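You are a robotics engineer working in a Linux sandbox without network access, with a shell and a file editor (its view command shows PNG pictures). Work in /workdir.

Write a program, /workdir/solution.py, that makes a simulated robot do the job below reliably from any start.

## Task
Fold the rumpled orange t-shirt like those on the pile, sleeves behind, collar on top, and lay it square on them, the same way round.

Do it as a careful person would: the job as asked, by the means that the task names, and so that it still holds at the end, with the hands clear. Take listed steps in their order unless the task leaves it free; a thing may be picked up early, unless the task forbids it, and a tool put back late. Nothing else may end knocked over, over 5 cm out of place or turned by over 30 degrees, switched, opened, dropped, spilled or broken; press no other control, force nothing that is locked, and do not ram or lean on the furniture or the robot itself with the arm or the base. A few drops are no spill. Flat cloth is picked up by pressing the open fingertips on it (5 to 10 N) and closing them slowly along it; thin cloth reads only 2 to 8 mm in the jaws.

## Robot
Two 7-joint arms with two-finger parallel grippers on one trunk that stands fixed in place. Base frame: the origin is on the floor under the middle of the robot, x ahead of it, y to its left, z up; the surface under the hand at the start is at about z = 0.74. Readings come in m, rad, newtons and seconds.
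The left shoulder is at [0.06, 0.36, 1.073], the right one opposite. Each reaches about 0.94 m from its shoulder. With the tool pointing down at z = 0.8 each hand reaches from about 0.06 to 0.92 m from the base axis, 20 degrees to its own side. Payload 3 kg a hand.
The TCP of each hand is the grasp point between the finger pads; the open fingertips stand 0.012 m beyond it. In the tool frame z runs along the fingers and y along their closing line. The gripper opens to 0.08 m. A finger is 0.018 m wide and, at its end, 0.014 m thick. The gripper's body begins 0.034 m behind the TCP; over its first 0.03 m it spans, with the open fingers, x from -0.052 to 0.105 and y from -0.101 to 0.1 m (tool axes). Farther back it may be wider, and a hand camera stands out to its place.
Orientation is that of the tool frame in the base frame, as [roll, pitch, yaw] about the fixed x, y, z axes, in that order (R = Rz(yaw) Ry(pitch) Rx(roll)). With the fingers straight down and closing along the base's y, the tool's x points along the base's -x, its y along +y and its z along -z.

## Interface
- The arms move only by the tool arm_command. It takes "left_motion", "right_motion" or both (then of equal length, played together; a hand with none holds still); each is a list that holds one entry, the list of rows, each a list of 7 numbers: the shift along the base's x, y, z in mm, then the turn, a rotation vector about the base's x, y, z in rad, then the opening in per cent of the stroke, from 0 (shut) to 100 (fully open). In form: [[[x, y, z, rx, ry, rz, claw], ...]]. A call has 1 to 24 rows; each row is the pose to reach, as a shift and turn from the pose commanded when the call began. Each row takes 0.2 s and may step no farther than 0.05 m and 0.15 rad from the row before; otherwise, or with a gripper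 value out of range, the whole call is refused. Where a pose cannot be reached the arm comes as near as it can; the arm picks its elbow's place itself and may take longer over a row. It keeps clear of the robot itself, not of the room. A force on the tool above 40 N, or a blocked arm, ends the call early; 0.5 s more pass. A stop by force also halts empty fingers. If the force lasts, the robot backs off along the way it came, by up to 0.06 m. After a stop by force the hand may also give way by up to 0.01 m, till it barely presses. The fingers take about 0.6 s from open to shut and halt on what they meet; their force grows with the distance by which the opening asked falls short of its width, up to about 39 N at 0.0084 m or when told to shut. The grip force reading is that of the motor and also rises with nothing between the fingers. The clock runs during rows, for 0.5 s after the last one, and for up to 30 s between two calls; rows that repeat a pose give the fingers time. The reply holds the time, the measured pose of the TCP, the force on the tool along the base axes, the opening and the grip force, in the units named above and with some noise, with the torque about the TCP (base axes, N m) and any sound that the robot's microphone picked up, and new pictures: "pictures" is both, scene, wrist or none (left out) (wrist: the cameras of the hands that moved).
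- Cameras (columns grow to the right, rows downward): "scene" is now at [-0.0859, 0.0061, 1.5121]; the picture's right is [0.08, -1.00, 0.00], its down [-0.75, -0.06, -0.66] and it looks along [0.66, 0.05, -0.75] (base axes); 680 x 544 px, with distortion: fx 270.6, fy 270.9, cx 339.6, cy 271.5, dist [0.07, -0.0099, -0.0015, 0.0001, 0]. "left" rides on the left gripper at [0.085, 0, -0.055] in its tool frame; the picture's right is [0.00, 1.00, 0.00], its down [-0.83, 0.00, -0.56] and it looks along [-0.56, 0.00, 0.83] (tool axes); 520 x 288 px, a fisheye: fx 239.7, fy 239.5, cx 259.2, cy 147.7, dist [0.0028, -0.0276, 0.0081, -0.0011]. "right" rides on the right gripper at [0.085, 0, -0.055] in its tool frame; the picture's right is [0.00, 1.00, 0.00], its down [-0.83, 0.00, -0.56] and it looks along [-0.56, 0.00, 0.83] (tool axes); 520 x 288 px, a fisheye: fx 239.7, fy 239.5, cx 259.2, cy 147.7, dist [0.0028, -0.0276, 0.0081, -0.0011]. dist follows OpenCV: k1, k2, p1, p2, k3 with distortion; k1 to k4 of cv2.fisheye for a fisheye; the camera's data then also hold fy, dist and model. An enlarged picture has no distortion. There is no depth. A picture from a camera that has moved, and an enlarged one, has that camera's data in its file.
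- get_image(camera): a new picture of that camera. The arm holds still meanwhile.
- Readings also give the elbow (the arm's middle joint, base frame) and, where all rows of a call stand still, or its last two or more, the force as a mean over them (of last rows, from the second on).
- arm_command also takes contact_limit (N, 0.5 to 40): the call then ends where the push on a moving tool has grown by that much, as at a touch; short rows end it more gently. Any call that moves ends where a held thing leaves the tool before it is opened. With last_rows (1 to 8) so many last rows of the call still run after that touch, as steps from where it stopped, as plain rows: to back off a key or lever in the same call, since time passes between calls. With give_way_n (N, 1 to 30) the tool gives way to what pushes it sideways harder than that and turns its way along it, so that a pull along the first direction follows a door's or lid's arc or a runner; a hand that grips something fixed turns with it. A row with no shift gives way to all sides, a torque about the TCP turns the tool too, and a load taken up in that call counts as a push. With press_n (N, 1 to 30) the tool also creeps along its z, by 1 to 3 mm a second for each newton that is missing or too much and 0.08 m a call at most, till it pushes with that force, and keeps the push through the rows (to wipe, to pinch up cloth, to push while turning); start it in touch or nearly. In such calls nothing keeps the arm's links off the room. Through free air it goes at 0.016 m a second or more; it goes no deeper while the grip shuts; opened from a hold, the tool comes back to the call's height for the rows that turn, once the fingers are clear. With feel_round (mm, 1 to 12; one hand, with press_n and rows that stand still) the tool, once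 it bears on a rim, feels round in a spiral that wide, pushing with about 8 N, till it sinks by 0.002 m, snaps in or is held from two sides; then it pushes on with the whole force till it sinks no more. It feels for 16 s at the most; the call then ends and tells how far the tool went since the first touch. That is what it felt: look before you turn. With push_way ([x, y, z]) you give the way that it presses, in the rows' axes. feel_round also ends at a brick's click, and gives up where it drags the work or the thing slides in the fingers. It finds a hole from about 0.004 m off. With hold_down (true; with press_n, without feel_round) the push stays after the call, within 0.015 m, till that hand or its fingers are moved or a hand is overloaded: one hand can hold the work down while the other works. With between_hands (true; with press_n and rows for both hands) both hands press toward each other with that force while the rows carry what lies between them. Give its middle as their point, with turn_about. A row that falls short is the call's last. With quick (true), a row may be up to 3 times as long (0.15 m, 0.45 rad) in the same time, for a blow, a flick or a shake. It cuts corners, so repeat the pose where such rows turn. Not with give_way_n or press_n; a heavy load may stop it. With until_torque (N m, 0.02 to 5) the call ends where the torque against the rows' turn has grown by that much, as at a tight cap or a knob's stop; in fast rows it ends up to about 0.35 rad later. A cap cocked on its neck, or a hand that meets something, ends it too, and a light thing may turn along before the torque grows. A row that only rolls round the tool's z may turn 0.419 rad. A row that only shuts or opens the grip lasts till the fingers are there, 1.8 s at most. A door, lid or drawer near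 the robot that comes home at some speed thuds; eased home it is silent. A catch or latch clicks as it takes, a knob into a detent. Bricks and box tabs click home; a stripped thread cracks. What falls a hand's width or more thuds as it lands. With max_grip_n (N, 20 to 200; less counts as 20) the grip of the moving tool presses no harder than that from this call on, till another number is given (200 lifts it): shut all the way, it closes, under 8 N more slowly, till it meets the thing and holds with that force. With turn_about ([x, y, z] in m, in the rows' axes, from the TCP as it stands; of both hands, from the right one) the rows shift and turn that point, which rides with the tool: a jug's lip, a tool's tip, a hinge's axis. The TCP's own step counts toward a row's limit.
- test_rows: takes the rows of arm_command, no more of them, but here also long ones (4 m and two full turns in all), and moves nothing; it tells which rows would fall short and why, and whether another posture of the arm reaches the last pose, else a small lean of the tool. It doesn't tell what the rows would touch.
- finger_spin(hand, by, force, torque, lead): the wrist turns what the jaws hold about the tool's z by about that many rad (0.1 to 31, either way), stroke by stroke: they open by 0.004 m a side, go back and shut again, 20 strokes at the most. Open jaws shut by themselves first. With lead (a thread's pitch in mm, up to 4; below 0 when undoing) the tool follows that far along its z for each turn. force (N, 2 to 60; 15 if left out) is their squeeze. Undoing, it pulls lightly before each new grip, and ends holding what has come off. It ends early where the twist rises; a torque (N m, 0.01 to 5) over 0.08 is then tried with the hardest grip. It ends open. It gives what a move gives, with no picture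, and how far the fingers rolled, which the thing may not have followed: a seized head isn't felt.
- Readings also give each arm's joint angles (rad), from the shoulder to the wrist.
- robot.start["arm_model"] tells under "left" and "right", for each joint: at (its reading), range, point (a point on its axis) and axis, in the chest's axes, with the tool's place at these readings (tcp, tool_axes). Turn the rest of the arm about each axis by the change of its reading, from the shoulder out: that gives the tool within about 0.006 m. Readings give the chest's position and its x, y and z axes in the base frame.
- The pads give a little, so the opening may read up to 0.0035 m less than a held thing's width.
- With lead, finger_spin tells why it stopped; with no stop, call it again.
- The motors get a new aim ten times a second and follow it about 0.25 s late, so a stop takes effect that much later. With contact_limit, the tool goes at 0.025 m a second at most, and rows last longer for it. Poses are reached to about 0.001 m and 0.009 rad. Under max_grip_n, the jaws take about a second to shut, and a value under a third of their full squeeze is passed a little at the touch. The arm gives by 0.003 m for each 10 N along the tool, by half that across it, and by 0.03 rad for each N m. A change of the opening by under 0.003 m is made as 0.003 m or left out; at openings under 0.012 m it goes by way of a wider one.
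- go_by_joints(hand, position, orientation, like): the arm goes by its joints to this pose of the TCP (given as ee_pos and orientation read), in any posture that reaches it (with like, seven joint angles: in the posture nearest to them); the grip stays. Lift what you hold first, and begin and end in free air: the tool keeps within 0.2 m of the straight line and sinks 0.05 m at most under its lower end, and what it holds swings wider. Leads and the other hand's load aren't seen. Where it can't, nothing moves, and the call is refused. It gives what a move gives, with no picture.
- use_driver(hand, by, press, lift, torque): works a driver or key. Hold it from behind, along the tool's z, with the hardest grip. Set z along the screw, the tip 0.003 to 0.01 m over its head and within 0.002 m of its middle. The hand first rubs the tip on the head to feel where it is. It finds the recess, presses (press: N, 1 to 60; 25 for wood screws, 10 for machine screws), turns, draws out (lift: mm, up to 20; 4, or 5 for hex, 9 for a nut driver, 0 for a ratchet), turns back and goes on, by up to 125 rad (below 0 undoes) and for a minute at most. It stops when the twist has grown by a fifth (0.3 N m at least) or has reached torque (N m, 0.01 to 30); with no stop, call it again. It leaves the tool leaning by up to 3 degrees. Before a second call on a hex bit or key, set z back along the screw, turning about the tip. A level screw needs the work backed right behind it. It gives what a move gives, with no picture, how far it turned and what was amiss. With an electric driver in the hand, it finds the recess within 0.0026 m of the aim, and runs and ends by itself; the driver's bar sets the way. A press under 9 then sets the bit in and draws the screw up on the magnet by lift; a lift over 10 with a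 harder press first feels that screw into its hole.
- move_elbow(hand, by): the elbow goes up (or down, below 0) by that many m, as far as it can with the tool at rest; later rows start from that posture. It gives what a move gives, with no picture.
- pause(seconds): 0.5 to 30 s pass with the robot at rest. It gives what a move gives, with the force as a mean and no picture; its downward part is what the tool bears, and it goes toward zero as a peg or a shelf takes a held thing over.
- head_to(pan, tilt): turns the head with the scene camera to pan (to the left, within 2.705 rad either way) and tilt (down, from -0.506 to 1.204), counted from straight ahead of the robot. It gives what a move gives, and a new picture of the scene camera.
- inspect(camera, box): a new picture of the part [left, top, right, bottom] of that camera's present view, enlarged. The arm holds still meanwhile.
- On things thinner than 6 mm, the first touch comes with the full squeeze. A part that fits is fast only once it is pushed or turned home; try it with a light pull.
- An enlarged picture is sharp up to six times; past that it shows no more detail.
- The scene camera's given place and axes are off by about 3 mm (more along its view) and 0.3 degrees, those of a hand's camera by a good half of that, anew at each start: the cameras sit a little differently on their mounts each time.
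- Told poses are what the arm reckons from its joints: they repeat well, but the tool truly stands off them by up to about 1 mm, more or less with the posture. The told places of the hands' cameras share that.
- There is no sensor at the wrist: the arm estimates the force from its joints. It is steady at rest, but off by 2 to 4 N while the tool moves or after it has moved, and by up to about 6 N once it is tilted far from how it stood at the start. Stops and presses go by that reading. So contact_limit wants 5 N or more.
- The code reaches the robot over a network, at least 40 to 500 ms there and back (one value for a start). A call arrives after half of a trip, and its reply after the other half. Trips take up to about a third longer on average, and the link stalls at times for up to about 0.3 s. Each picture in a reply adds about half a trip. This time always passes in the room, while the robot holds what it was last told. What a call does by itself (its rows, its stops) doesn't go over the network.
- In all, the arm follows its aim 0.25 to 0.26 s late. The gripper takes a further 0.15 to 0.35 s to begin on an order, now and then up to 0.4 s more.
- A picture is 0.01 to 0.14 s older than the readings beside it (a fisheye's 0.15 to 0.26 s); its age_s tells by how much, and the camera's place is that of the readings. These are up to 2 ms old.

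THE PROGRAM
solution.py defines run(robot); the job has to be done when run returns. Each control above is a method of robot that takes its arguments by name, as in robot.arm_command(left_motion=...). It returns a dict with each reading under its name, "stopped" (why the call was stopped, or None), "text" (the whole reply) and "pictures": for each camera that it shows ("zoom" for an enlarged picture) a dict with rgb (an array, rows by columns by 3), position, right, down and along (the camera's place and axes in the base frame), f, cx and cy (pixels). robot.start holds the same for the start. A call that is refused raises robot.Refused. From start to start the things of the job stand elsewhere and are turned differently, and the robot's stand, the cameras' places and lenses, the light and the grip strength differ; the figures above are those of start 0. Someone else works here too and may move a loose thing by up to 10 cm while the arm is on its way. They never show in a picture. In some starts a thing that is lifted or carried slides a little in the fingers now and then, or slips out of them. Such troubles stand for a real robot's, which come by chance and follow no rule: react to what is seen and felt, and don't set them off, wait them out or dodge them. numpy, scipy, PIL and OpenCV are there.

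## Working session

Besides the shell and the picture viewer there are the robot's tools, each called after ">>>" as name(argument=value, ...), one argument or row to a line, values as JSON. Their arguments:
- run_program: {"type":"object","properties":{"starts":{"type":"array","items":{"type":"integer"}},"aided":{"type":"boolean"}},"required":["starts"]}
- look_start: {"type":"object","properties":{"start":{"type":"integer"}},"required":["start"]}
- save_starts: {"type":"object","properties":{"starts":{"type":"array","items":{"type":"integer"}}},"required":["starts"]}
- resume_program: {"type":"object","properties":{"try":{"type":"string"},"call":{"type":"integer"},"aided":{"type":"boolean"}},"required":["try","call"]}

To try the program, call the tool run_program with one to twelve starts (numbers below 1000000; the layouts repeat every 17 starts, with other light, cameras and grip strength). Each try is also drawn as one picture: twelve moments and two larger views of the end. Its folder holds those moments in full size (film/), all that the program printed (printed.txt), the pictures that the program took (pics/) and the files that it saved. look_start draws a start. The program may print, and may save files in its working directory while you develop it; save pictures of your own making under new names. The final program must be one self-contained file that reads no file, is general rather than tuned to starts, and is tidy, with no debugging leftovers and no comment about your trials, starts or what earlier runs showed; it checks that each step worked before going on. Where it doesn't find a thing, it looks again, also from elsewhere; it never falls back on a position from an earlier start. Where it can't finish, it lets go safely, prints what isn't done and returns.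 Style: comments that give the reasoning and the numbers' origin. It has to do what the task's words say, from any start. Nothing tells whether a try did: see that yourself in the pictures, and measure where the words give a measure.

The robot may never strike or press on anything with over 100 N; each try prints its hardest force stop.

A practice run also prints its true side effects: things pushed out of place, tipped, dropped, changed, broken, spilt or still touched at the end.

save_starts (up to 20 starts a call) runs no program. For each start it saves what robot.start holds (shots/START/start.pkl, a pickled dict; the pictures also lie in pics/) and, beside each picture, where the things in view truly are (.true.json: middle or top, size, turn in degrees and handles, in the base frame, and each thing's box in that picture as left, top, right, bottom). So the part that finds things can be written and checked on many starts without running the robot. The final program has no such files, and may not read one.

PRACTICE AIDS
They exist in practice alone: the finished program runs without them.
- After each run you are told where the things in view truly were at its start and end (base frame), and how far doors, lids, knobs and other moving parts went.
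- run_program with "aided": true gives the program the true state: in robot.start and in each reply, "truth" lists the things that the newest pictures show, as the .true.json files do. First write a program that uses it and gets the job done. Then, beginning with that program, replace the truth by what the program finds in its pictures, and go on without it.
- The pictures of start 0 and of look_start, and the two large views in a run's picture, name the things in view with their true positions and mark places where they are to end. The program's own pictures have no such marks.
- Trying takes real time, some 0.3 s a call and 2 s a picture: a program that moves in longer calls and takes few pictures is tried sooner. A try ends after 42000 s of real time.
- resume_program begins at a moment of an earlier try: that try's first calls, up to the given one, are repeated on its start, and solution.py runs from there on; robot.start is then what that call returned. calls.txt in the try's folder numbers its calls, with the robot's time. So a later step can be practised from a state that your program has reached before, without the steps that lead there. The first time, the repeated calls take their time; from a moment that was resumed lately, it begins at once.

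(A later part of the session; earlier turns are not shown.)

View /workdir/pics/b.png

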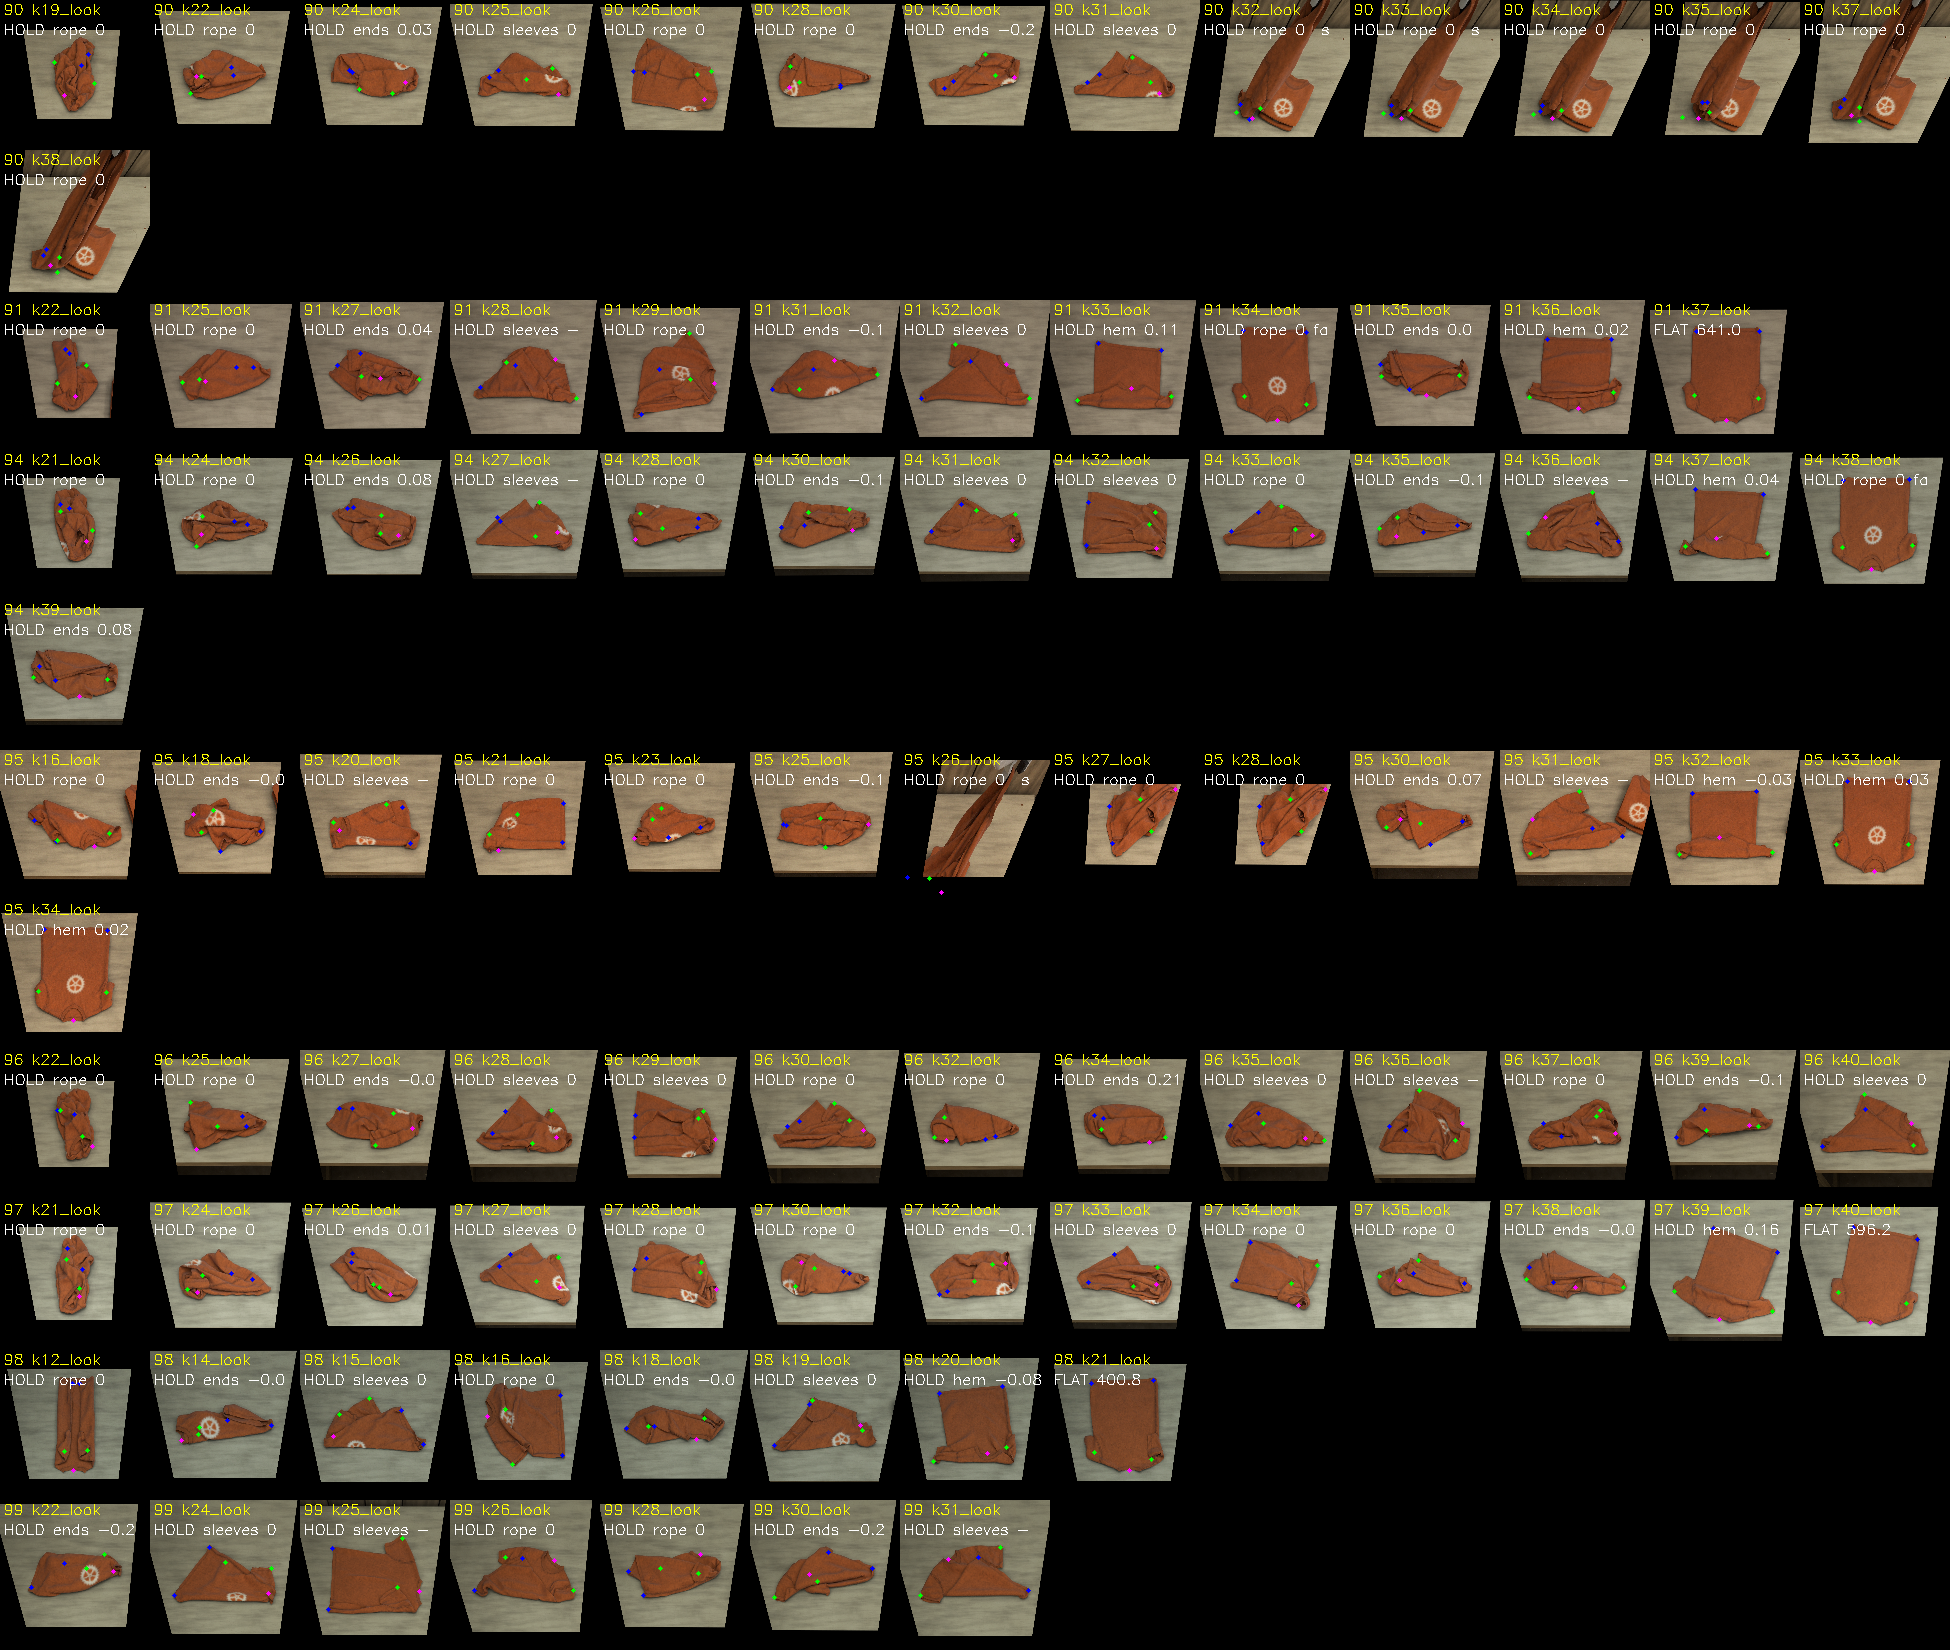

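View /workdir/pics/a.png

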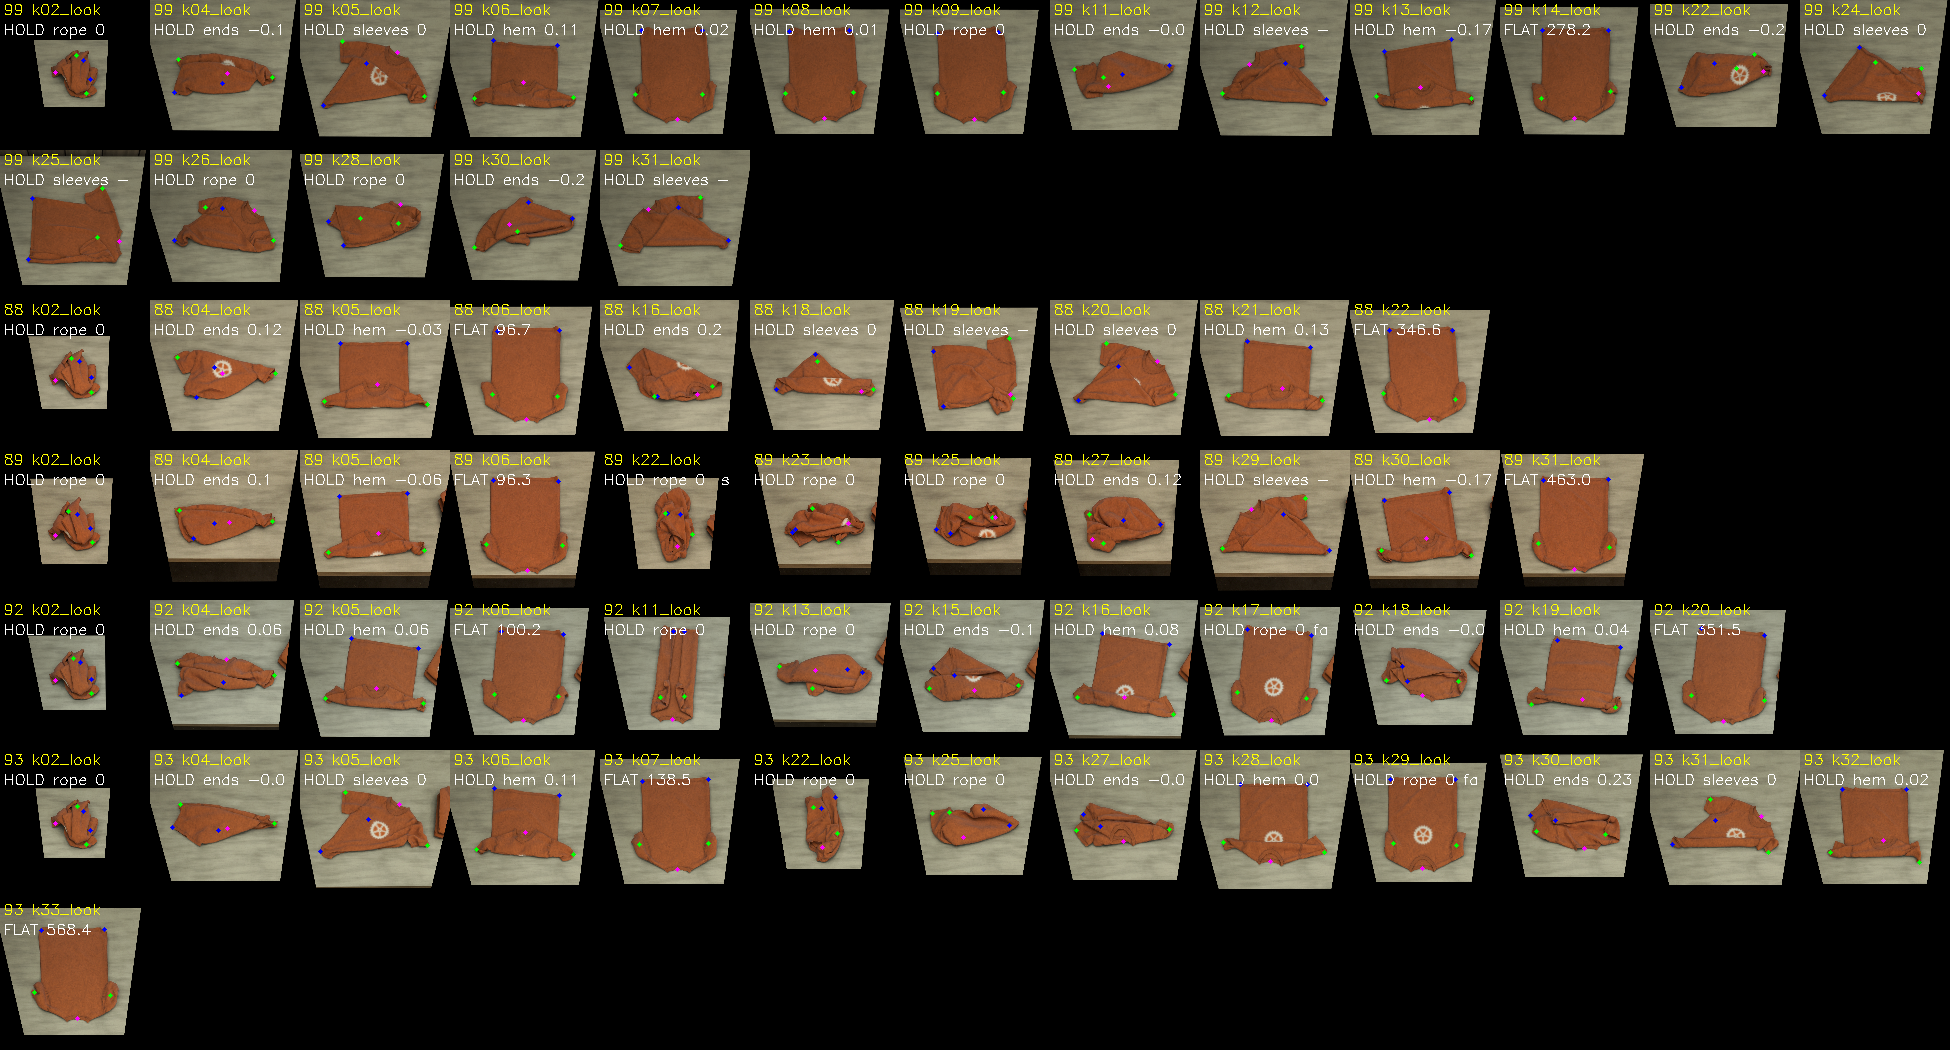

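```bash
cd /workdir/dev; wc -l *.py | tail -40; cat build.sh; cat a_head.py
```

```text
    31 sheet.py
    13 show.py
    19 t1.py
    25 t10.py
    25 t11.py
    12 t12.py
    12 t13.py
    13 t14.py
    16 t15.py
    18 t16.py
     7 t17.py
    24 t18.py
    15 t19.py
    20 t2.py
    13 t20.py
    17 t21.py
    24 t22.py
    12 t23.py
    19 t24.py
    11 t25.py
     6 t26.py
    29 t3.py
    13 t4.py
    11 t5.py
    14 t6.py
    22 t7.py
    20 t8.py
     6 t9.py
     1 v.py
    18 view.py
    76 x.py
    52 x1.py
    66 x2.py
    55 x3.py
    80 x4.py
    57 x5.py
    12 x6.py
    54 xbase.py
     5 y1.py
  3356 total
#!/bin/bash
cd /workdir/dev
cat a_head.py log.py b_eyes.py c_hands.py d_job.py "$@" > ../solution.py
"""Folds a rumpled t-shirt like those on the pile and lays it square on them.

1. Survey the table and the pile.
2. Unfold: hang the shirt from one tip, then from two, until its hem or its shoulders lie free.
   Held by those, it is laid flat, face down, with the collar toward the robot.
3. Fold both sides in by their sleeves, then the collar half over the hem half. The print and
   the collar are now on top, and the collar points away from the robot.
4. Draw the packet onto the pile by its side edge.

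Every step is judged from a new picture. After a bad one the work goes back to step 2.
"""
import math
from typing import NamedTuple

import cv2
import numpy as np
from scipy import interpolate, ndimage, optimize
from scipy.spatial.transform import Rotation

HANDS = ("left", "right")
SIDE = {"left": 1, "right": -1}
UP = np.array([0.0, 0.0, 1.0])
TOLD_TOP = 0.74      # the table's height as told; it is felt before any cloth is touched
TIP = 0.012          # the fingertips stand this far beyond the TCP
HALF_FINGER = 0.009
CRAMPED = 0.35       # nearer than this to its shoulder, a hand meets its own arm's foot
# Corners of the gripper's body and camera in tool axes, from the told sizes.
BODY = np.array([(x, y, z) for x in (-0.055, 0.12) for y in (-0.102, 0.102) for z in (-0.034, -0.11)])


class Mishap(Exception):
    """A step didn't work, but the job can go on from what is seen next."""


class GiveUp(Exception):
    """The job can't be finished."""


def unit(v):
    v = np.asarray(v, float)
    return v / max(np.linalg.norm(v), 1e-9)


def heading(v):
    return math.atan2(v[1], v[0])


def way(angle):
    return np.array([np.cos(angle), np.sin(angle)])


def normal(v):
    return np.array([-v[1], v[0]])


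def wrap(angle):
    return (angle + math.pi) % (2 * math.pi) - math.pi


def dist(a, b):
    return float(np.linalg.norm(np.subtract(a, b)))


def at(xy, z):
    return np.array([xy[0], xy[1], z], float)


def over(excess):
    return np.maximum(excess, 0)


class Frame(NamedTuple):
    """Axes on the table: v runs along the angle, u to the left of it."""
    origin: np.ndarray
    angle: float

    def place(self, uv):
        uv = np.asarray(uv, float)
        return self.origin + uv[..., :1] * normal(way(self.angle)) + uv[..., 1:] * way(self.angle)

    def own(self, xy):
        rel = np.asarray(xy) - self.origin
        return np.stack([rel @ normal(way(self.angle)), rel @ way(self.angle)], -1)

    def slid(self, length, turn):
        """The frame after it has gone along its own u on a circular arc."""
        chord = length * np.sinc(turn / 2 / math.pi)
        return Frame(self.origin + normal(way(self.angle + turn / 2)) * chord, self.angle + turn)


# ---------------------------------------------------------------- arms

class Pose(NamedTuple):
    """A hand's pose. At yaw 0 the jaws close along y and the camera is on the robot's side.

    lean is a level vector: the way the fingers tip from straight down, as long as the angle.
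    """
    pos: np.ndarray
    yaw: float
    lean: np.ndarray
    claw: float

    def rotation(self):
        tip = Rotation.from_rotvec([self.lean[1], -self.lean[0], 0.0])
        return tip * Rotation.from_euler("z", self.yaw) * Rotation.from_euler("y", math.pi)

    def toward(self, other, share):
        return Pose(*(a + (b - a) * share for a, b in zip(self, other)))

    def shifted(self, by):
        return self._replace(pos=self.pos + by)

    def body(self):
        return self.pos + self.rotation().apply(BODY)


def shoulder(hand):
    return np.array([0.06, 0.36 * SIDE[hand], 1.073])


def stretch(hand, xy):
    """The level distance from a hand's shoulder."""
    return np.linalg.norm(np.asarray(xy)[..., :2] - shoulder(hand)[:2], axis=-1)


def outward(hand, pos):
    return unit(np.asarray(pos)[:2] - shoulder(hand)[:2])


def reaches(hand, pos, lean):
    """Whether the wrist stays within the arm's length (link sizes from the arm model)."""
    size = np.linalg.norm(lean)
    axis = at(unit(lean) * math.sin(size), -math.cos(size))
    arm = pos - 0.207 * axis - shoulder(hand)
    along = arm @ axis
    return math.hypot(along, np.linalg.norm(arm - along * axis) - 0.088) <= 0.69


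def lean_to_reach(hand, pos, toward, most, lean=(0.0, 0.0)):
    """The lean with the least added along `toward` that brings pos within reach, or None."""
    for size in np.arange(0, most + 1e-6, 0.025):
        if reaches(hand, pos, lean + toward * size):
            return lean + toward * size
    return None


def in_reach(hand, pos):
    return lean_to_reach(hand, pos, outward(hand, pos), 1.3) is not None


def tilt_rise(lean):
    """How much higher the TCP must be for fingertips that lean about their closing line."""
    return TIP * (math.cos(lean) - 1) + HALF_FINGER * math.sin(lean)


def wrist_room(hand, pos, yaw):
    """How far the last joint is from the ends of its range (from the arm model)."""
    joint = SIDE[hand] * (yaw - heading(outward(hand, pos)))
    return min(joint + 3.648, 2.077 - joint)


def apart(one, other):
    """Whether two hands keep 15 mm between their bodies, seen from above."""
    a, b = one.body()[:, :2], other.body()[:, :2]
    ways = [way(yaw + k * math.pi / 2) for yaw in (one.yaw, other.yaw) for k in range(4)]
    return any((a @ w).min() - (b @ w).max() > 0.015 for w in ways)


class Arms:
    """Turns poses in the base frame into the rows of arm_command."""

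    def __init__(self, robot):
        self.robot = robot
        self.reading = robot.start
        self.pose = {}
        for hand in HANDS:
            shut = self.reading[hand + "_grip_force"] > 3
            self.note(hand, 0.0 if shut else min(100.0, self.gap(hand) / 0.0008))

    def note(self, hand, claw):
        """Takes the hand's pose from the last reading."""
        pos = np.array(self.reading[hand + "_ee_pos"], float)
        turn = Rotation.from_euler("xyz", self.reading[hand + "_orientation"])
        axis = turn.apply(UP)
        lean = unit(axis[:2]) * math.acos(min(1.0, -axis[2]))
        upright = Rotation.from_rotvec([-lean[1], lean[0], 0.0]) * turn
        yaw = heading(-upright.apply([1.0, 0, 0]))
        # The last joint tells which whole turn the yaw is on.
        about = heading(outward(hand, pos)) + SIDE[hand] * self.reading[hand + "_joint angles"][6]
        self.pose[hand] = Pose(pos, about + wrap(yaw - about), lean, claw)

    def gap(self, hand):
        return self.reading[hand + "_finger_gap"]

    def force(self, hand):
        """How hard the hand presses down."""
        return self.reading[hand + "_wrist_force"][2]

    def holds(self, hand):
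        """Thin cloth reads 2 mm or more in shut jaws; empty ones read under 1 mm."""
        return self.pose[hand].claw == 0 and self.gap(hand) > 0.0012

    def aim(self, hand, pos, yaw=None, claw=None, lean=(0.0, 0.0)):
        """A pose at pos, leaning as asked and then outward just enough to reach it."""
        now = self.pose[hand]
        pos = np.asarray(pos, float)
        lean = lean_to_reach(hand, pos, outward(hand, pos), 1.3, lean)
        if lean is None:
            lean = outward(hand, pos) * 1.1
        return Pose(pos, now.yaw if yaw is None else yaw, lean, now.claw if claw is None else claw)

    def send(self, rows, **options):
        motion = {}
        for hand in rows[0]:
            base = self.pose[hand]
            back = base.rotation().inv()
            motion[hand + "_motion"] = [[[*map(float, (row[hand].pos - base.pos) * 1000),
                                          *map(float, (row[hand].rotation() * back).as_rotvec()),
                                          float(np.clip(row[hand].claw, 0, 100))] for row in rows]]
        self.reading = self.robot.arm_command(pictures="none", **motion, **options)
        done = not self.reading["stopped"]
        for hand, goal in rows[-1].items():
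            self.note(hand, goal.claw)
            done &= dist(self.pose[hand].pos, goal.pos) < (0.05 if "press_n" in options else 0.015)
        LOG(self, rows, options, done)  #DEV
        return done

    def try_move(self, *stages, **options):
        """Goes straight from stage to stage; tells whether the hands got there.

        A stage gives poses by hand, and may ask for at least so many "rows" or a shorter "step".
        Rows stay a little under the limits of 0.05 m and 0.15 rad.
        """
        hands = [h for h in HANDS if any(h in stage for stage in stages)]
        now = {h: self.pose[h] for h in hands}
        rows = []
        for stage in stages:
            goal = {h: stage.get(h, now[h]) for h in hands}
            count = stage.get("rows", 1)
            for h in hands:
                count = max(count, math.ceil(dist(goal[h].pos, now[h].pos) / stage.get("step", 0.047)),
                            math.ceil(self.turn(now[h], goal[h]) / 0.14))
            rows += [{h: now[h].toward(goal[h], k / count) for h in hands} for k in range(1, count + 1)]
            now = goal
        while rows:
            # A rotation vector can't tell a turn of more than half a circle.
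            count = 1
            while count < min(24, len(rows)) and all(self.turn(self.pose[h], rows[count][h]) < 2.9 for h in hands):
                count += 1
            if not self.send(rows[:count], **options):
                return False
            rows = rows[count:]
        return True

    @staticmethod
    def turn(one, other):
        return abs(one.yaw - other.yaw) + dist(one.lean, other.lean)

    def move(self, *stages, **options):
        if not self.try_move(*stages, **options):
            raise Mishap(self.reading["stopped"] or "a hand fell short of its place")

    def twisted(self, hand):
        """Whether the elbow has swung aside, from where the arm soon runs into a joint's end."""
        return max(abs(self.reading[hand + "_joint angles"][k]) for k in (2, 4)) > 0.7

    def raise_elbow(self, hand):
        """Brings a twisted arm upright with its hand at rest."""
        if self.twisted(hand):
            DEV("   elbow", hand, self.reading[hand + "_joint angles"])  #DEV
            try:
                self.reading = self.robot.move_elbow(hand=hand, by=0.3)
            except self.robot.Refused as refusal:
                DEV("   refused", refusal)  #DEV
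                return
            self.note(hand, self.pose[hand].claw)
            DEV("   elbow now", self.reading[hand + "_joint angles"], self.reading["stopped"], self.reading["text"][:200])  #DEV

    def untwist(self, hand):
        """Brings an arm with an empty hand in free air back to the upright posture."""
        self.raise_elbow(hand)
        if self.twisted(hand):
            pose = self.pose[hand]
            try:
                self.reading = self.robot.go_by_joints(
                    hand=hand, position=pose.pos.tolist(), orientation=pose.rotation().as_euler("xyz").tolist(),
                    like=[0, 0, 0, 2.0, 0, 1.13, -0.5])
            except self.robot.Refused:
                return
            self.note(hand, pose.claw)
            DEV("   untwist", hand, self.reading[hand + "_joint angles"])  #DEV
```

```bash
cd /workdir/dev; cat log.py; cat b_eyes.py
```

```text
import time, pickle, sys
_OUT=open('full.txt','w')
def DEV(*a): print(*a,file=_OUT,flush=True)
_T0=time.time(); _N=[0]; _TRUTH=[None]
_PILE=[None]
def _truth(rep):
    p=[(t["centre"][:2],t["yaw"],t["tilt"]) for t in sorted(rep.get("truth",[]) or [],key=lambda t:-t["centre"][2]) if 'yaw' in t and 'folded' in t['name']]
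    if p: _PILE[0]=p
    for t in rep.get('truth',[]) or []:
        if 'own_corners' in t: _TRUTH[0]=t; return t
def LOG(arms, rows, options, done):
    r=arms.reading; t=_truth(r)
    s=f"[{time.time()-_T0:.0f}s t={r['t']}] {len(rows)} rows {options or ''} {'' if done else 'NOT DONE'}"
    for h in rows[0]:
        s+=f" | {h[0]} {r[h+'_ee_pos']} err={dist(r[h+'_ee_pos'],rows[-1][h].pos)*1000:.0f} yaw={rows[-1][h].yaw:.2f} lean={np.linalg.norm(rows[-1][h].lean):.2f} F={r[h+'_wrist_force']} gap={r[h+'_finger_gap']} g={r[h+'_grip_force']} q={[round(v,1) for v in r[h+'_joint angles']]}"
    DEV(s)
    if not done or r['stopped']: DEV('   !!', r['stopped'], '|', ' / '.join(l for l in r['text'].split('\n') if not l.startswith(('left_','right_','chest','head','t:','left joints','right joints')))[:400])
    if t: DEV('      T', t['own_corners'], t['neck'], t['lies_open'], t['top_z'])
def KEEP(name, **what):
    _N[0]+=1
    what['truth']=_TRUTH[0]; what['pile']=_PILE[0]
    pickle.dump(what, open(f'k{_N[0]:02d}_{name}.pkl','wb'))
    DEV('   keep', _N[0], name, _PILE[0])
PILES={0:(.529,-.428,32),1:(.411,-.374,33),2:(.582,-.482,-30),3:(.452,-.391,-14),4:(.706,-.412,16),5:(.585,-.509,-23),6:(.465,-.196,-9),7:(.615,-.278,-33),8:(.568,-.41,-5),9:(.461,-.435,-9),10:(.588,-.36,-23),11:(.639,-.433,6),12:(.525,-.298,-3),13:(.496,-.285,12),14:(.458,-.356,-25),15:(.497,-.406,-19),16:(.411,-.428,-31)}
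NEAR={0:.285,1:.19,2:.28,3:.235,4:.44,5:.24,6:.24,7:.285,8:.24,9:.29,10:.29,11:.39,12:.29,13:.24,14:.24,15:.24,16:.19}
def layout(robot):
    _truth(robot.start)
    return min(PILES,key=lambda k:dist(PILES[k][:2],_PILE[0][0][0])) if _PILE[0] else -1
# ---------------------------------------------------------------- pictures

def project(cam, points):
    rel = np.asarray(points, float) - cam["position"]
    depth = np.maximum(rel @ cam["along"], 1e-3)
    x, y = rel @ cam["right"] / depth, rel @ cam["down"] / depth
    k = cam.get("dist")
    if k is not None and cam.get("model") == "fisheye":
        r = np.hypot(x, y) + 1e-9
        t = np.arctan(r)
        grow = t * (1 + k[0] * t**2 + k[1] * t**4 + k[2] * t**6 + k[3] * t**8) / r
        x, y = x * grow, y * grow
    elif k is not None:
        r2 = np.minimum(x * x + y * y, 4.0)
        grow = 1 + k[0] * r2 + k[1] * r2**2 + k[4] * r2**3
        x, y = (x * grow + 2 * k[2] * x * y + k[3] * (r2 + 2 * x * x),
                y * grow + k[2] * (r2 + 2 * y * y) + 2 * k[3] * x * y)
    return np.stack([cam["f"] * x + cam["cx"], cam.get("fy", cam["f"]) * y + cam["cy"]], -1)


class Plan:
    """A picture redrawn as a map of the level plane at z: rows run along x, columns along y."""

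    def __init__(self, cam, z, low, high, cell=0.0015):
        self.cam, self.z, self.low, self.cell = cam, z, np.array(low, float), cell
        xs, ys = (np.arange(a, b, cell) for a, b in zip(low, high))
        self.xy = np.stack(np.meshgrid(xs, ys, indexing="ij"), -1)
        uv = project(cam, np.dstack([self.xy, np.full(self.xy.shape[:2], z)])).astype(np.float32)
        self.seen = ((uv > 1) & (uv < np.array(cam["rgb"].shape[1::-1]) - 2)).all(-1)
        self.rgb = cv2.remap(cam["rgb"], uv[..., 0], uv[..., 1], cv2.INTER_LINEAR)
        # A ratio hardly depends on the light: about 0.35 on the cloth, under 0.08 on table and print.
        soft = cv2.GaussianBlur(self.rgb.astype(np.float32), (0, 0), 0.8)
        self.orange = (soft[..., 0] - soft[..., 1]) / (soft[..., 0] + soft[..., 1] + 12) > 0.17

    def read(self, grid, xy):
        ij = (np.atleast_2d(xy) - self.low) / self.cell
        return ndimage.map_coordinates(np.asarray(grid, np.float32), np.moveaxis(ij, -1, 0), order=1, mode="nearest")

    def inside(self, corners):
        """The cells within the convex hull of these points."""
        hull = cv2.convexHull(np.round((corners - self.low) / self.cell).astype(np.int32)[:, ::-1].copy())
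        return cv2.fillConvexPoly(np.zeros(self.orange.shape, np.uint8), hull, 1) > 0

    def shading(self):
        """How much lighter or darker the cloth is than its surroundings, as a share; NaN off the cloth."""
        cloth = ndimage.binary_erosion(self.orange, iterations=3)
        light = np.log(self.rgb[..., 0] + 10.0) * cloth
        # Creases are about 1 cm wide: wider than the grain, narrower than the changes of the light.
        fine, coarse = (ndimage.gaussian_filter(light, width / self.cell)
                        / (ndimage.gaussian_filter(cloth * 1.0, width / self.cell) + 1e-6) for width in (0.002, 0.009))
        return np.where(cloth, fine - coarse, np.nan)

    def shapes(self, within=True):
        """The orange patches of over 40 square cm, largest first."""
        return self.outlines(self.orange & within)

    def outlines(self, mask):
        mask = ndimage.binary_opening(ndimage.binary_fill_holes(mask))
        labels, count = ndimage.label(mask)
        sizes = np.bincount(labels.ravel())[1:] * self.cell**2
        return [Shape(self, labels == k + 1) for k in np.argsort(-sizes) if sizes[k] > 0.004]


def sampled(line, step=0.008):
    line = np.asarray(line, float)
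    run = np.r_[0, np.cumsum(np.linalg.norm(np.diff(line, axis=0), axis=1))]
    spots = np.linspace(0, run[-1], int(run[-1] / step) + 1)
    return np.stack([np.interp(spots, run, line[:, k]) for k in (0, 1)], -1)


def mirrored(half):
    return np.vstack([np.array(half)[::-1] * [-1, 1], half])


# The shirt's cut, measured on it lying flat: u across from its middle, v from the hem to the collar.
NECK_BASE = np.array([0.061, 0.423])
SLEEVE_TIP = np.array([0.257, 0.325])
HEM_CORNER = np.array([0.158, 0.0])
LENGTH = 0.435
SLEEVE_V = 0.305     # the middle of a sleeve's outer edge
PRINT_RADIUS = 0.044
CUT = mirrored([HEM_CORNER, (0.161, 0.25), (0.2, 0.249), SLEEVE_TIP, (0.144, 0.392), (0.049, LENGTH)])


class Piece(NamedTuple):
    """A piece of the cut's outline, with places that must be covered or bare where it is what it seems."""
    line: np.ndarray
    covered: np.ndarray
    bare: np.ndarray


COLLAR = Piece(sampled(mirrored([(0, 0.42), (0.018, 0.421), (0.034, 0.425), (0.049, 0.433), NECK_BASE, (0.08, 0.414)]), 0.003),
               mirrored([(0.03, 0.39), (0.07, 0.38), (0.05, 0.35)]), mirrored([(0.02, 0.46)]))
HEM = Piece(sampled(mirrored([HEM_CORNER, (0.16, 0.12)])), mirrored([(0.05, 0.04), (0.12, 0.06), (0.05, 0.14)]),
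            sampled(mirrored([(0.178, -0.02), (0.18, 0.12)]), 0.004))
SLEEVE = Piece(sampled([(0.17, 0.252), (0.2, 0.249), SLEEVE_TIP, (0.144, 0.392), (0.08, 0.414)], 0.006),
               np.array([(0.2, 0.3), (0.22, 0.32), (0.15, 0.35), (0.12, 0.3), (0.08, 0.37)]),
               sampled([(0.18, 0.238), (0.2, 0.232)], 0.002))


class Spot(NamedTuple):
    """A point on the cloth's edge, and the way from there into the cloth."""
    xy: np.ndarray
    inward: np.ndarray
    pointed: bool = True


class Shape:
    """An outline on a plan, with each place's signed distance from it (below zero inside)."""

    def __init__(self, plan, mask):
        self.plan, self.mask = plan, mask
        self.points = plan.xy[mask]
        self.centre = self.points.mean(0)
        self.area = mask.sum() * plan.cell**2
        rims, _ = cv2.findContours(mask.astype(np.uint8), cv2.RETR_EXTERNAL, cv2.CHAIN_APPROX_NONE)
        rim = plan.low + max(rims, key=len)[:, 0, ::-1] * plan.cell
        self.rim = sampled(ndimage.gaussian_filter1d(np.vstack([rim, rim[:1]]), 1.5, axis=0, mode="wrap"), 0.003)[:-1]
        outside, inside = ndimage.distance_transform_edt(~mask), ndimage.distance_transform_edt(mask)
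        self.field = ndimage.gaussian_filter(np.where(mask, 0.5 - inside, outside - 0.5), 0.8) * plan.cell

    def beyond(self, xy):
        return self.plan.read(self.field, xy)

    def spot(self, xy):
        """The outline's nearest point, facing the cloth within 5 cm of it."""
        edge = self.rim[np.argmin(np.linalg.norm(self.rim - xy, axis=1))]
        return Spot(edge, unit(self.points[np.linalg.norm(self.points - edge, axis=1) < 0.05].mean(0) - edge))

    def tip(self, toward):
        return self.spot(self.rim[np.argmax(self.rim @ toward)])

    def edge(self, frame, side, v):
        """The outline's outermost point at v; side is the sign of u."""
        uv = frame.own(self.rim)
        level = abs(uv[:, 1] - v) < max(0.005, abs(uv[:, 1] - v).min() + 0.001)
        return Spot(frame.place([side * (side * uv[level, 0]).max(), v]), -side * normal(way(frame.angle)), False)

    def print_centre(self):
        """The middle of the pale print, or None. It may run over a fold, so the hull bounds it."""
        plan = self.plan
        depth = ndimage.distance_transform_edt(plan.inside(self.rim)) * plan.cell
        labels, _ = ndimage.label(~plan.orange & (depth > 0.004), np.ones((3, 3)))
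        for label in np.argsort(-np.bincount(labels.ravel())[1:])[:4] + 1:
            patch = ndimage.binary_fill_holes(labels == label)
            border = ndimage.binary_dilation(patch) & ~patch
            # Cloth borders the print nearly all round; bare table in a bay of the outline has an open side.
            if patch.sum() * plan.cell**2 > PRINT_RADIUS**2 and plan.orange[border].mean() > 0.75:
                return plan.xy[patch].mean(0)
        return None

    def box(self):
        """The smallest rectangle round it, as a frame at its middle with v the long way, and its size."""
        centre, size, degrees = cv2.minAreaRect(self.rim.astype(np.float32))
        angle = math.radians(degrees) + (math.pi / 2 if size[1] > size[0] else 0)
        return Frame(np.array(centre), angle), np.sort(size)

    def fill(self):
        """The share of that rectangle which its hull covers."""
        return self.plan.inside(self.rim).sum() * self.plan.cell**2 / np.prod(self.box()[1])

    def matches(self, piece, keep=5):
        """The best places of a piece of the cut on this outline, as (mean misfit, frame)."""
        line, covered, bare = piece
        middle = line.mean(0)

        def misfit(places):
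            c, s = np.cos(places[..., 2:3]), np.sin(places[..., 2:3])

            def beyond(uv):
                u, v = (uv - middle).T
                return self.beyond(np.stack([places[..., 0:1] + v * c - u * s, places[..., 1:2] + v * s + u * c], -1))
            return np.concatenate([beyond(line), over(beyond(covered)), over(-beyond(bare))], -1)

        # Try one point of the piece on every part of the rim at every turn, then refine the best.
        anchor = line[np.argmin(abs(line[:, 0]))] - middle
        turns = np.arange(0, 2 * math.pi, 0.1)
        spots = self.rim[::2, None] - anchor[0] * normal(way(turns)).T - anchor[1] * way(turns).T
        places = np.dstack([spots, np.broadcast_to(turns, spots.shape[:2])]).reshape(-1, 3)
        cost = np.minimum(np.abs(misfit(places)), 0.02).mean(-1)
        found = []
        for _ in range(keep):
            first = places[np.argmin(cost)]
            cost[(np.linalg.norm(places[:, :2] - first[:2], axis=1) < 0.03) & (abs(wrap(places[:, 2] - first[2])) < 0.4)] = 1
            fit = optimize.least_squares(lambda p: misfit((first + p - 1)[None])[0], np.ones(3), loss="soft_l1",
                                         f_scale=0.003, x_scale=[0.01, 0.01, 0.05], diff_step=5e-4, max_nfev=25)
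            best = first + fit.x - 1
            frame = Frame(best[:2], float(wrap(best[2])))
            found.append((float(np.abs(fit.fun).sum() / len(line)), frame._replace(origin=frame.place(-middle))))
        return sorted(found, key=lambda f: f[0])

    def hem_corners(self):
        """Both corners of the hem, where it lies free with the sides running up from it; else None."""
        misfit, frame = self.matches(HEM)[0]
        DEV("   hem", round(misfit * 1000, 1))  #DEV
        if misfit > 0.0049:
            return None
        corners = [self.tip(unit(frame.place([side, -1]) - frame.origin)) for side in (1, -1)]
        near = [frame.place(HEM_CORNER * [side, 1]) for side in (1, -1)]
        return [c if dist(c.xy, xy) < 0.03 else self.spot(xy) for c, xy in zip(corners, near)]

    def sleeve(self):
        """The tip of a sleeve that lies free, and the tip across the shirt from it; else None."""
        found = [(*self.matches(Piece(*(points * [side, 1] for points in SLEEVE)), 3)[0], side) for side in (1, -1)]
        misfit, frame, side = min(found, key=lambda f: f[0])
        DEV("   sleeve", round(misfit * 1000, 1))  #DEV
        # From about 3 mm on, a hem's corner fits as well as a sleeve does.
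        if misfit > 0.0027:
            return None
        return [self.spot(frame.place(SLEEVE_TIP * [side, 1])), self.tip(-side * normal(way(frame.angle)))]

    def flat_frame(self):
        """The shirt's frame, where the hem and the collar lie as far apart and as square as they are cut."""
        misfit, hem = self.matches(HEM)[0]
        # A corner that lies folded under makes the hem's misfit about 4 mm.
        for notch, collar in self.matches(COLLAR) if misfit < 0.0032 else []:
            neck = collar.place([0, LENGTH])
            u, v = hem.own(neck)
            DEV("   flat", round(misfit * 1000, 1), round(notch * 1000, 1), np.round([u, v, wrap(collar.angle - hem.angle)], 3))  #DEV
            if notch < 0.0033 and abs(u) < 0.03 and -0.008 < v - LENGTH < 0.025 and abs(wrap(collar.angle - hem.angle)) < 0.12:
                return Frame(hem.origin, heading(neck - hem.origin))
        return None


class Table(NamedTuple):
    near: float
    far: float
    right: float
    left: float

    def room(self, xy):
        """How far points lie within the edges."""
        x, y = np.moveaxis(np.asarray(xy), -1, 0)
        return np.minimum(np.minimum(x - self.near, self.far - x), np.minimum(y - self.right, self.left - y))

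    def clears(self, pose):
        """Walls may stand right at the far and left edges: the whole hand keeps 3 cm from them."""
        body = np.vstack([pose.body(), pose.pos])
        return body[:, 0].max() < self.far - 0.03 and body[:, 1].max() < self.left - 0.03


def find_table(cam):
    """The light table top stands square to the robot; its edges are the steepest steps in brightness."""
    plan = Plan(cam, TOLD_TOP, (0.1, -1.0), (1.3, 1.0), 0.004)
    light = plan.rgb[..., 1].astype(float)
    xs, ys = plan.xy[:, 0, 0], plan.xy[0, :, 1]
    # Medians along each edge pass over the arms and the shirts.
    rise = np.median(ndimage.gaussian_filter(light, 1.2, order=(1, 0))[:, abs(ys) < 0.4], axis=1)
    near = xs[np.argmax(np.where(xs < 0.6, rise, 0))]
    far = xs[np.argmin(np.where(xs > near + 0.4, rise, 0))]
    rise = np.median(ndimage.gaussian_filter(light, 1.2, order=(0, 1))[(xs > near + 0.1) & (xs < far)], axis=0)
    return Table(near, far, ys[np.argmax(np.where(ys < -0.3, rise, 0))], ys[np.argmin(np.where(ys > 0.3, rise, 0))])


class Folded(NamedTuple):
    """A folded shirt seen from above: its frame (at its middle, v toward the collar), width and length,
    top, print, outline, and how strongly its chest is shaded."""
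    frame: Frame
    size: np.ndarray
    top: float
    print_at: np.ndarray
    rim: np.ndarray
    shading: float

    def corners(self, margin=0.0):
        return self.frame.place(mirrored([(1, 1), (1, -1)]) * (self.size / 2 + margin))

    def beyond(self, xy):
        """How far points lie outside its rectangle."""
        return (abs(self.frame.own(xy)) - self.size / 2).max(-1)

    def moved(self, frame):
        return self._replace(frame=frame, print_at=frame.place(self.frame.own(self.print_at)))


class Eyes:
    """The cameras. The scene camera's told place is corrected against a hand's camera."""

    def __init__(self, robot):
        self.robot = robot
        self.offset = np.zeros(3)
        self.scene = None
        self.turn(0.0)

    def turn(self, pan):
        """Looking 50 degrees down, the head has the whole table in view."""
        self.scene = self.robot.head_to(pan=pan, tilt=0.87)["pictures"]["scene"]

    def corrected(self, cam):
        return {**cam, "position": np.asarray(cam["position"]) + self.offset}

    def take(self, camera):
        reply = self.robot.get_image(camera=camera)
        _truth(reply)  #DEV
        cam = reply["pictures"][camera]
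        return self.corrected(cam) if camera == "scene" else cam

    def enlarged(self, z, low, high):
        """A plan of this part of the table, from an enlarged scene picture."""
        uv = project(self.corrected(self.scene), [(x, y, z) for x in (low[0], high[0]) for y in (low[1], high[1])])
        limit = np.array(self.scene["rgb"].shape[1::-1]) - 1
        box = np.r_[np.clip(uv.min(0), 0, limit), np.clip(uv.max(0), 0, limit)]
        reply = self.robot.inspect(camera="scene", box=[int(v) for v in box])
        _truth(reply)  #DEV
        return Plan(self.corrected(reply["pictures"]["zoom"]), z, low, high)
```

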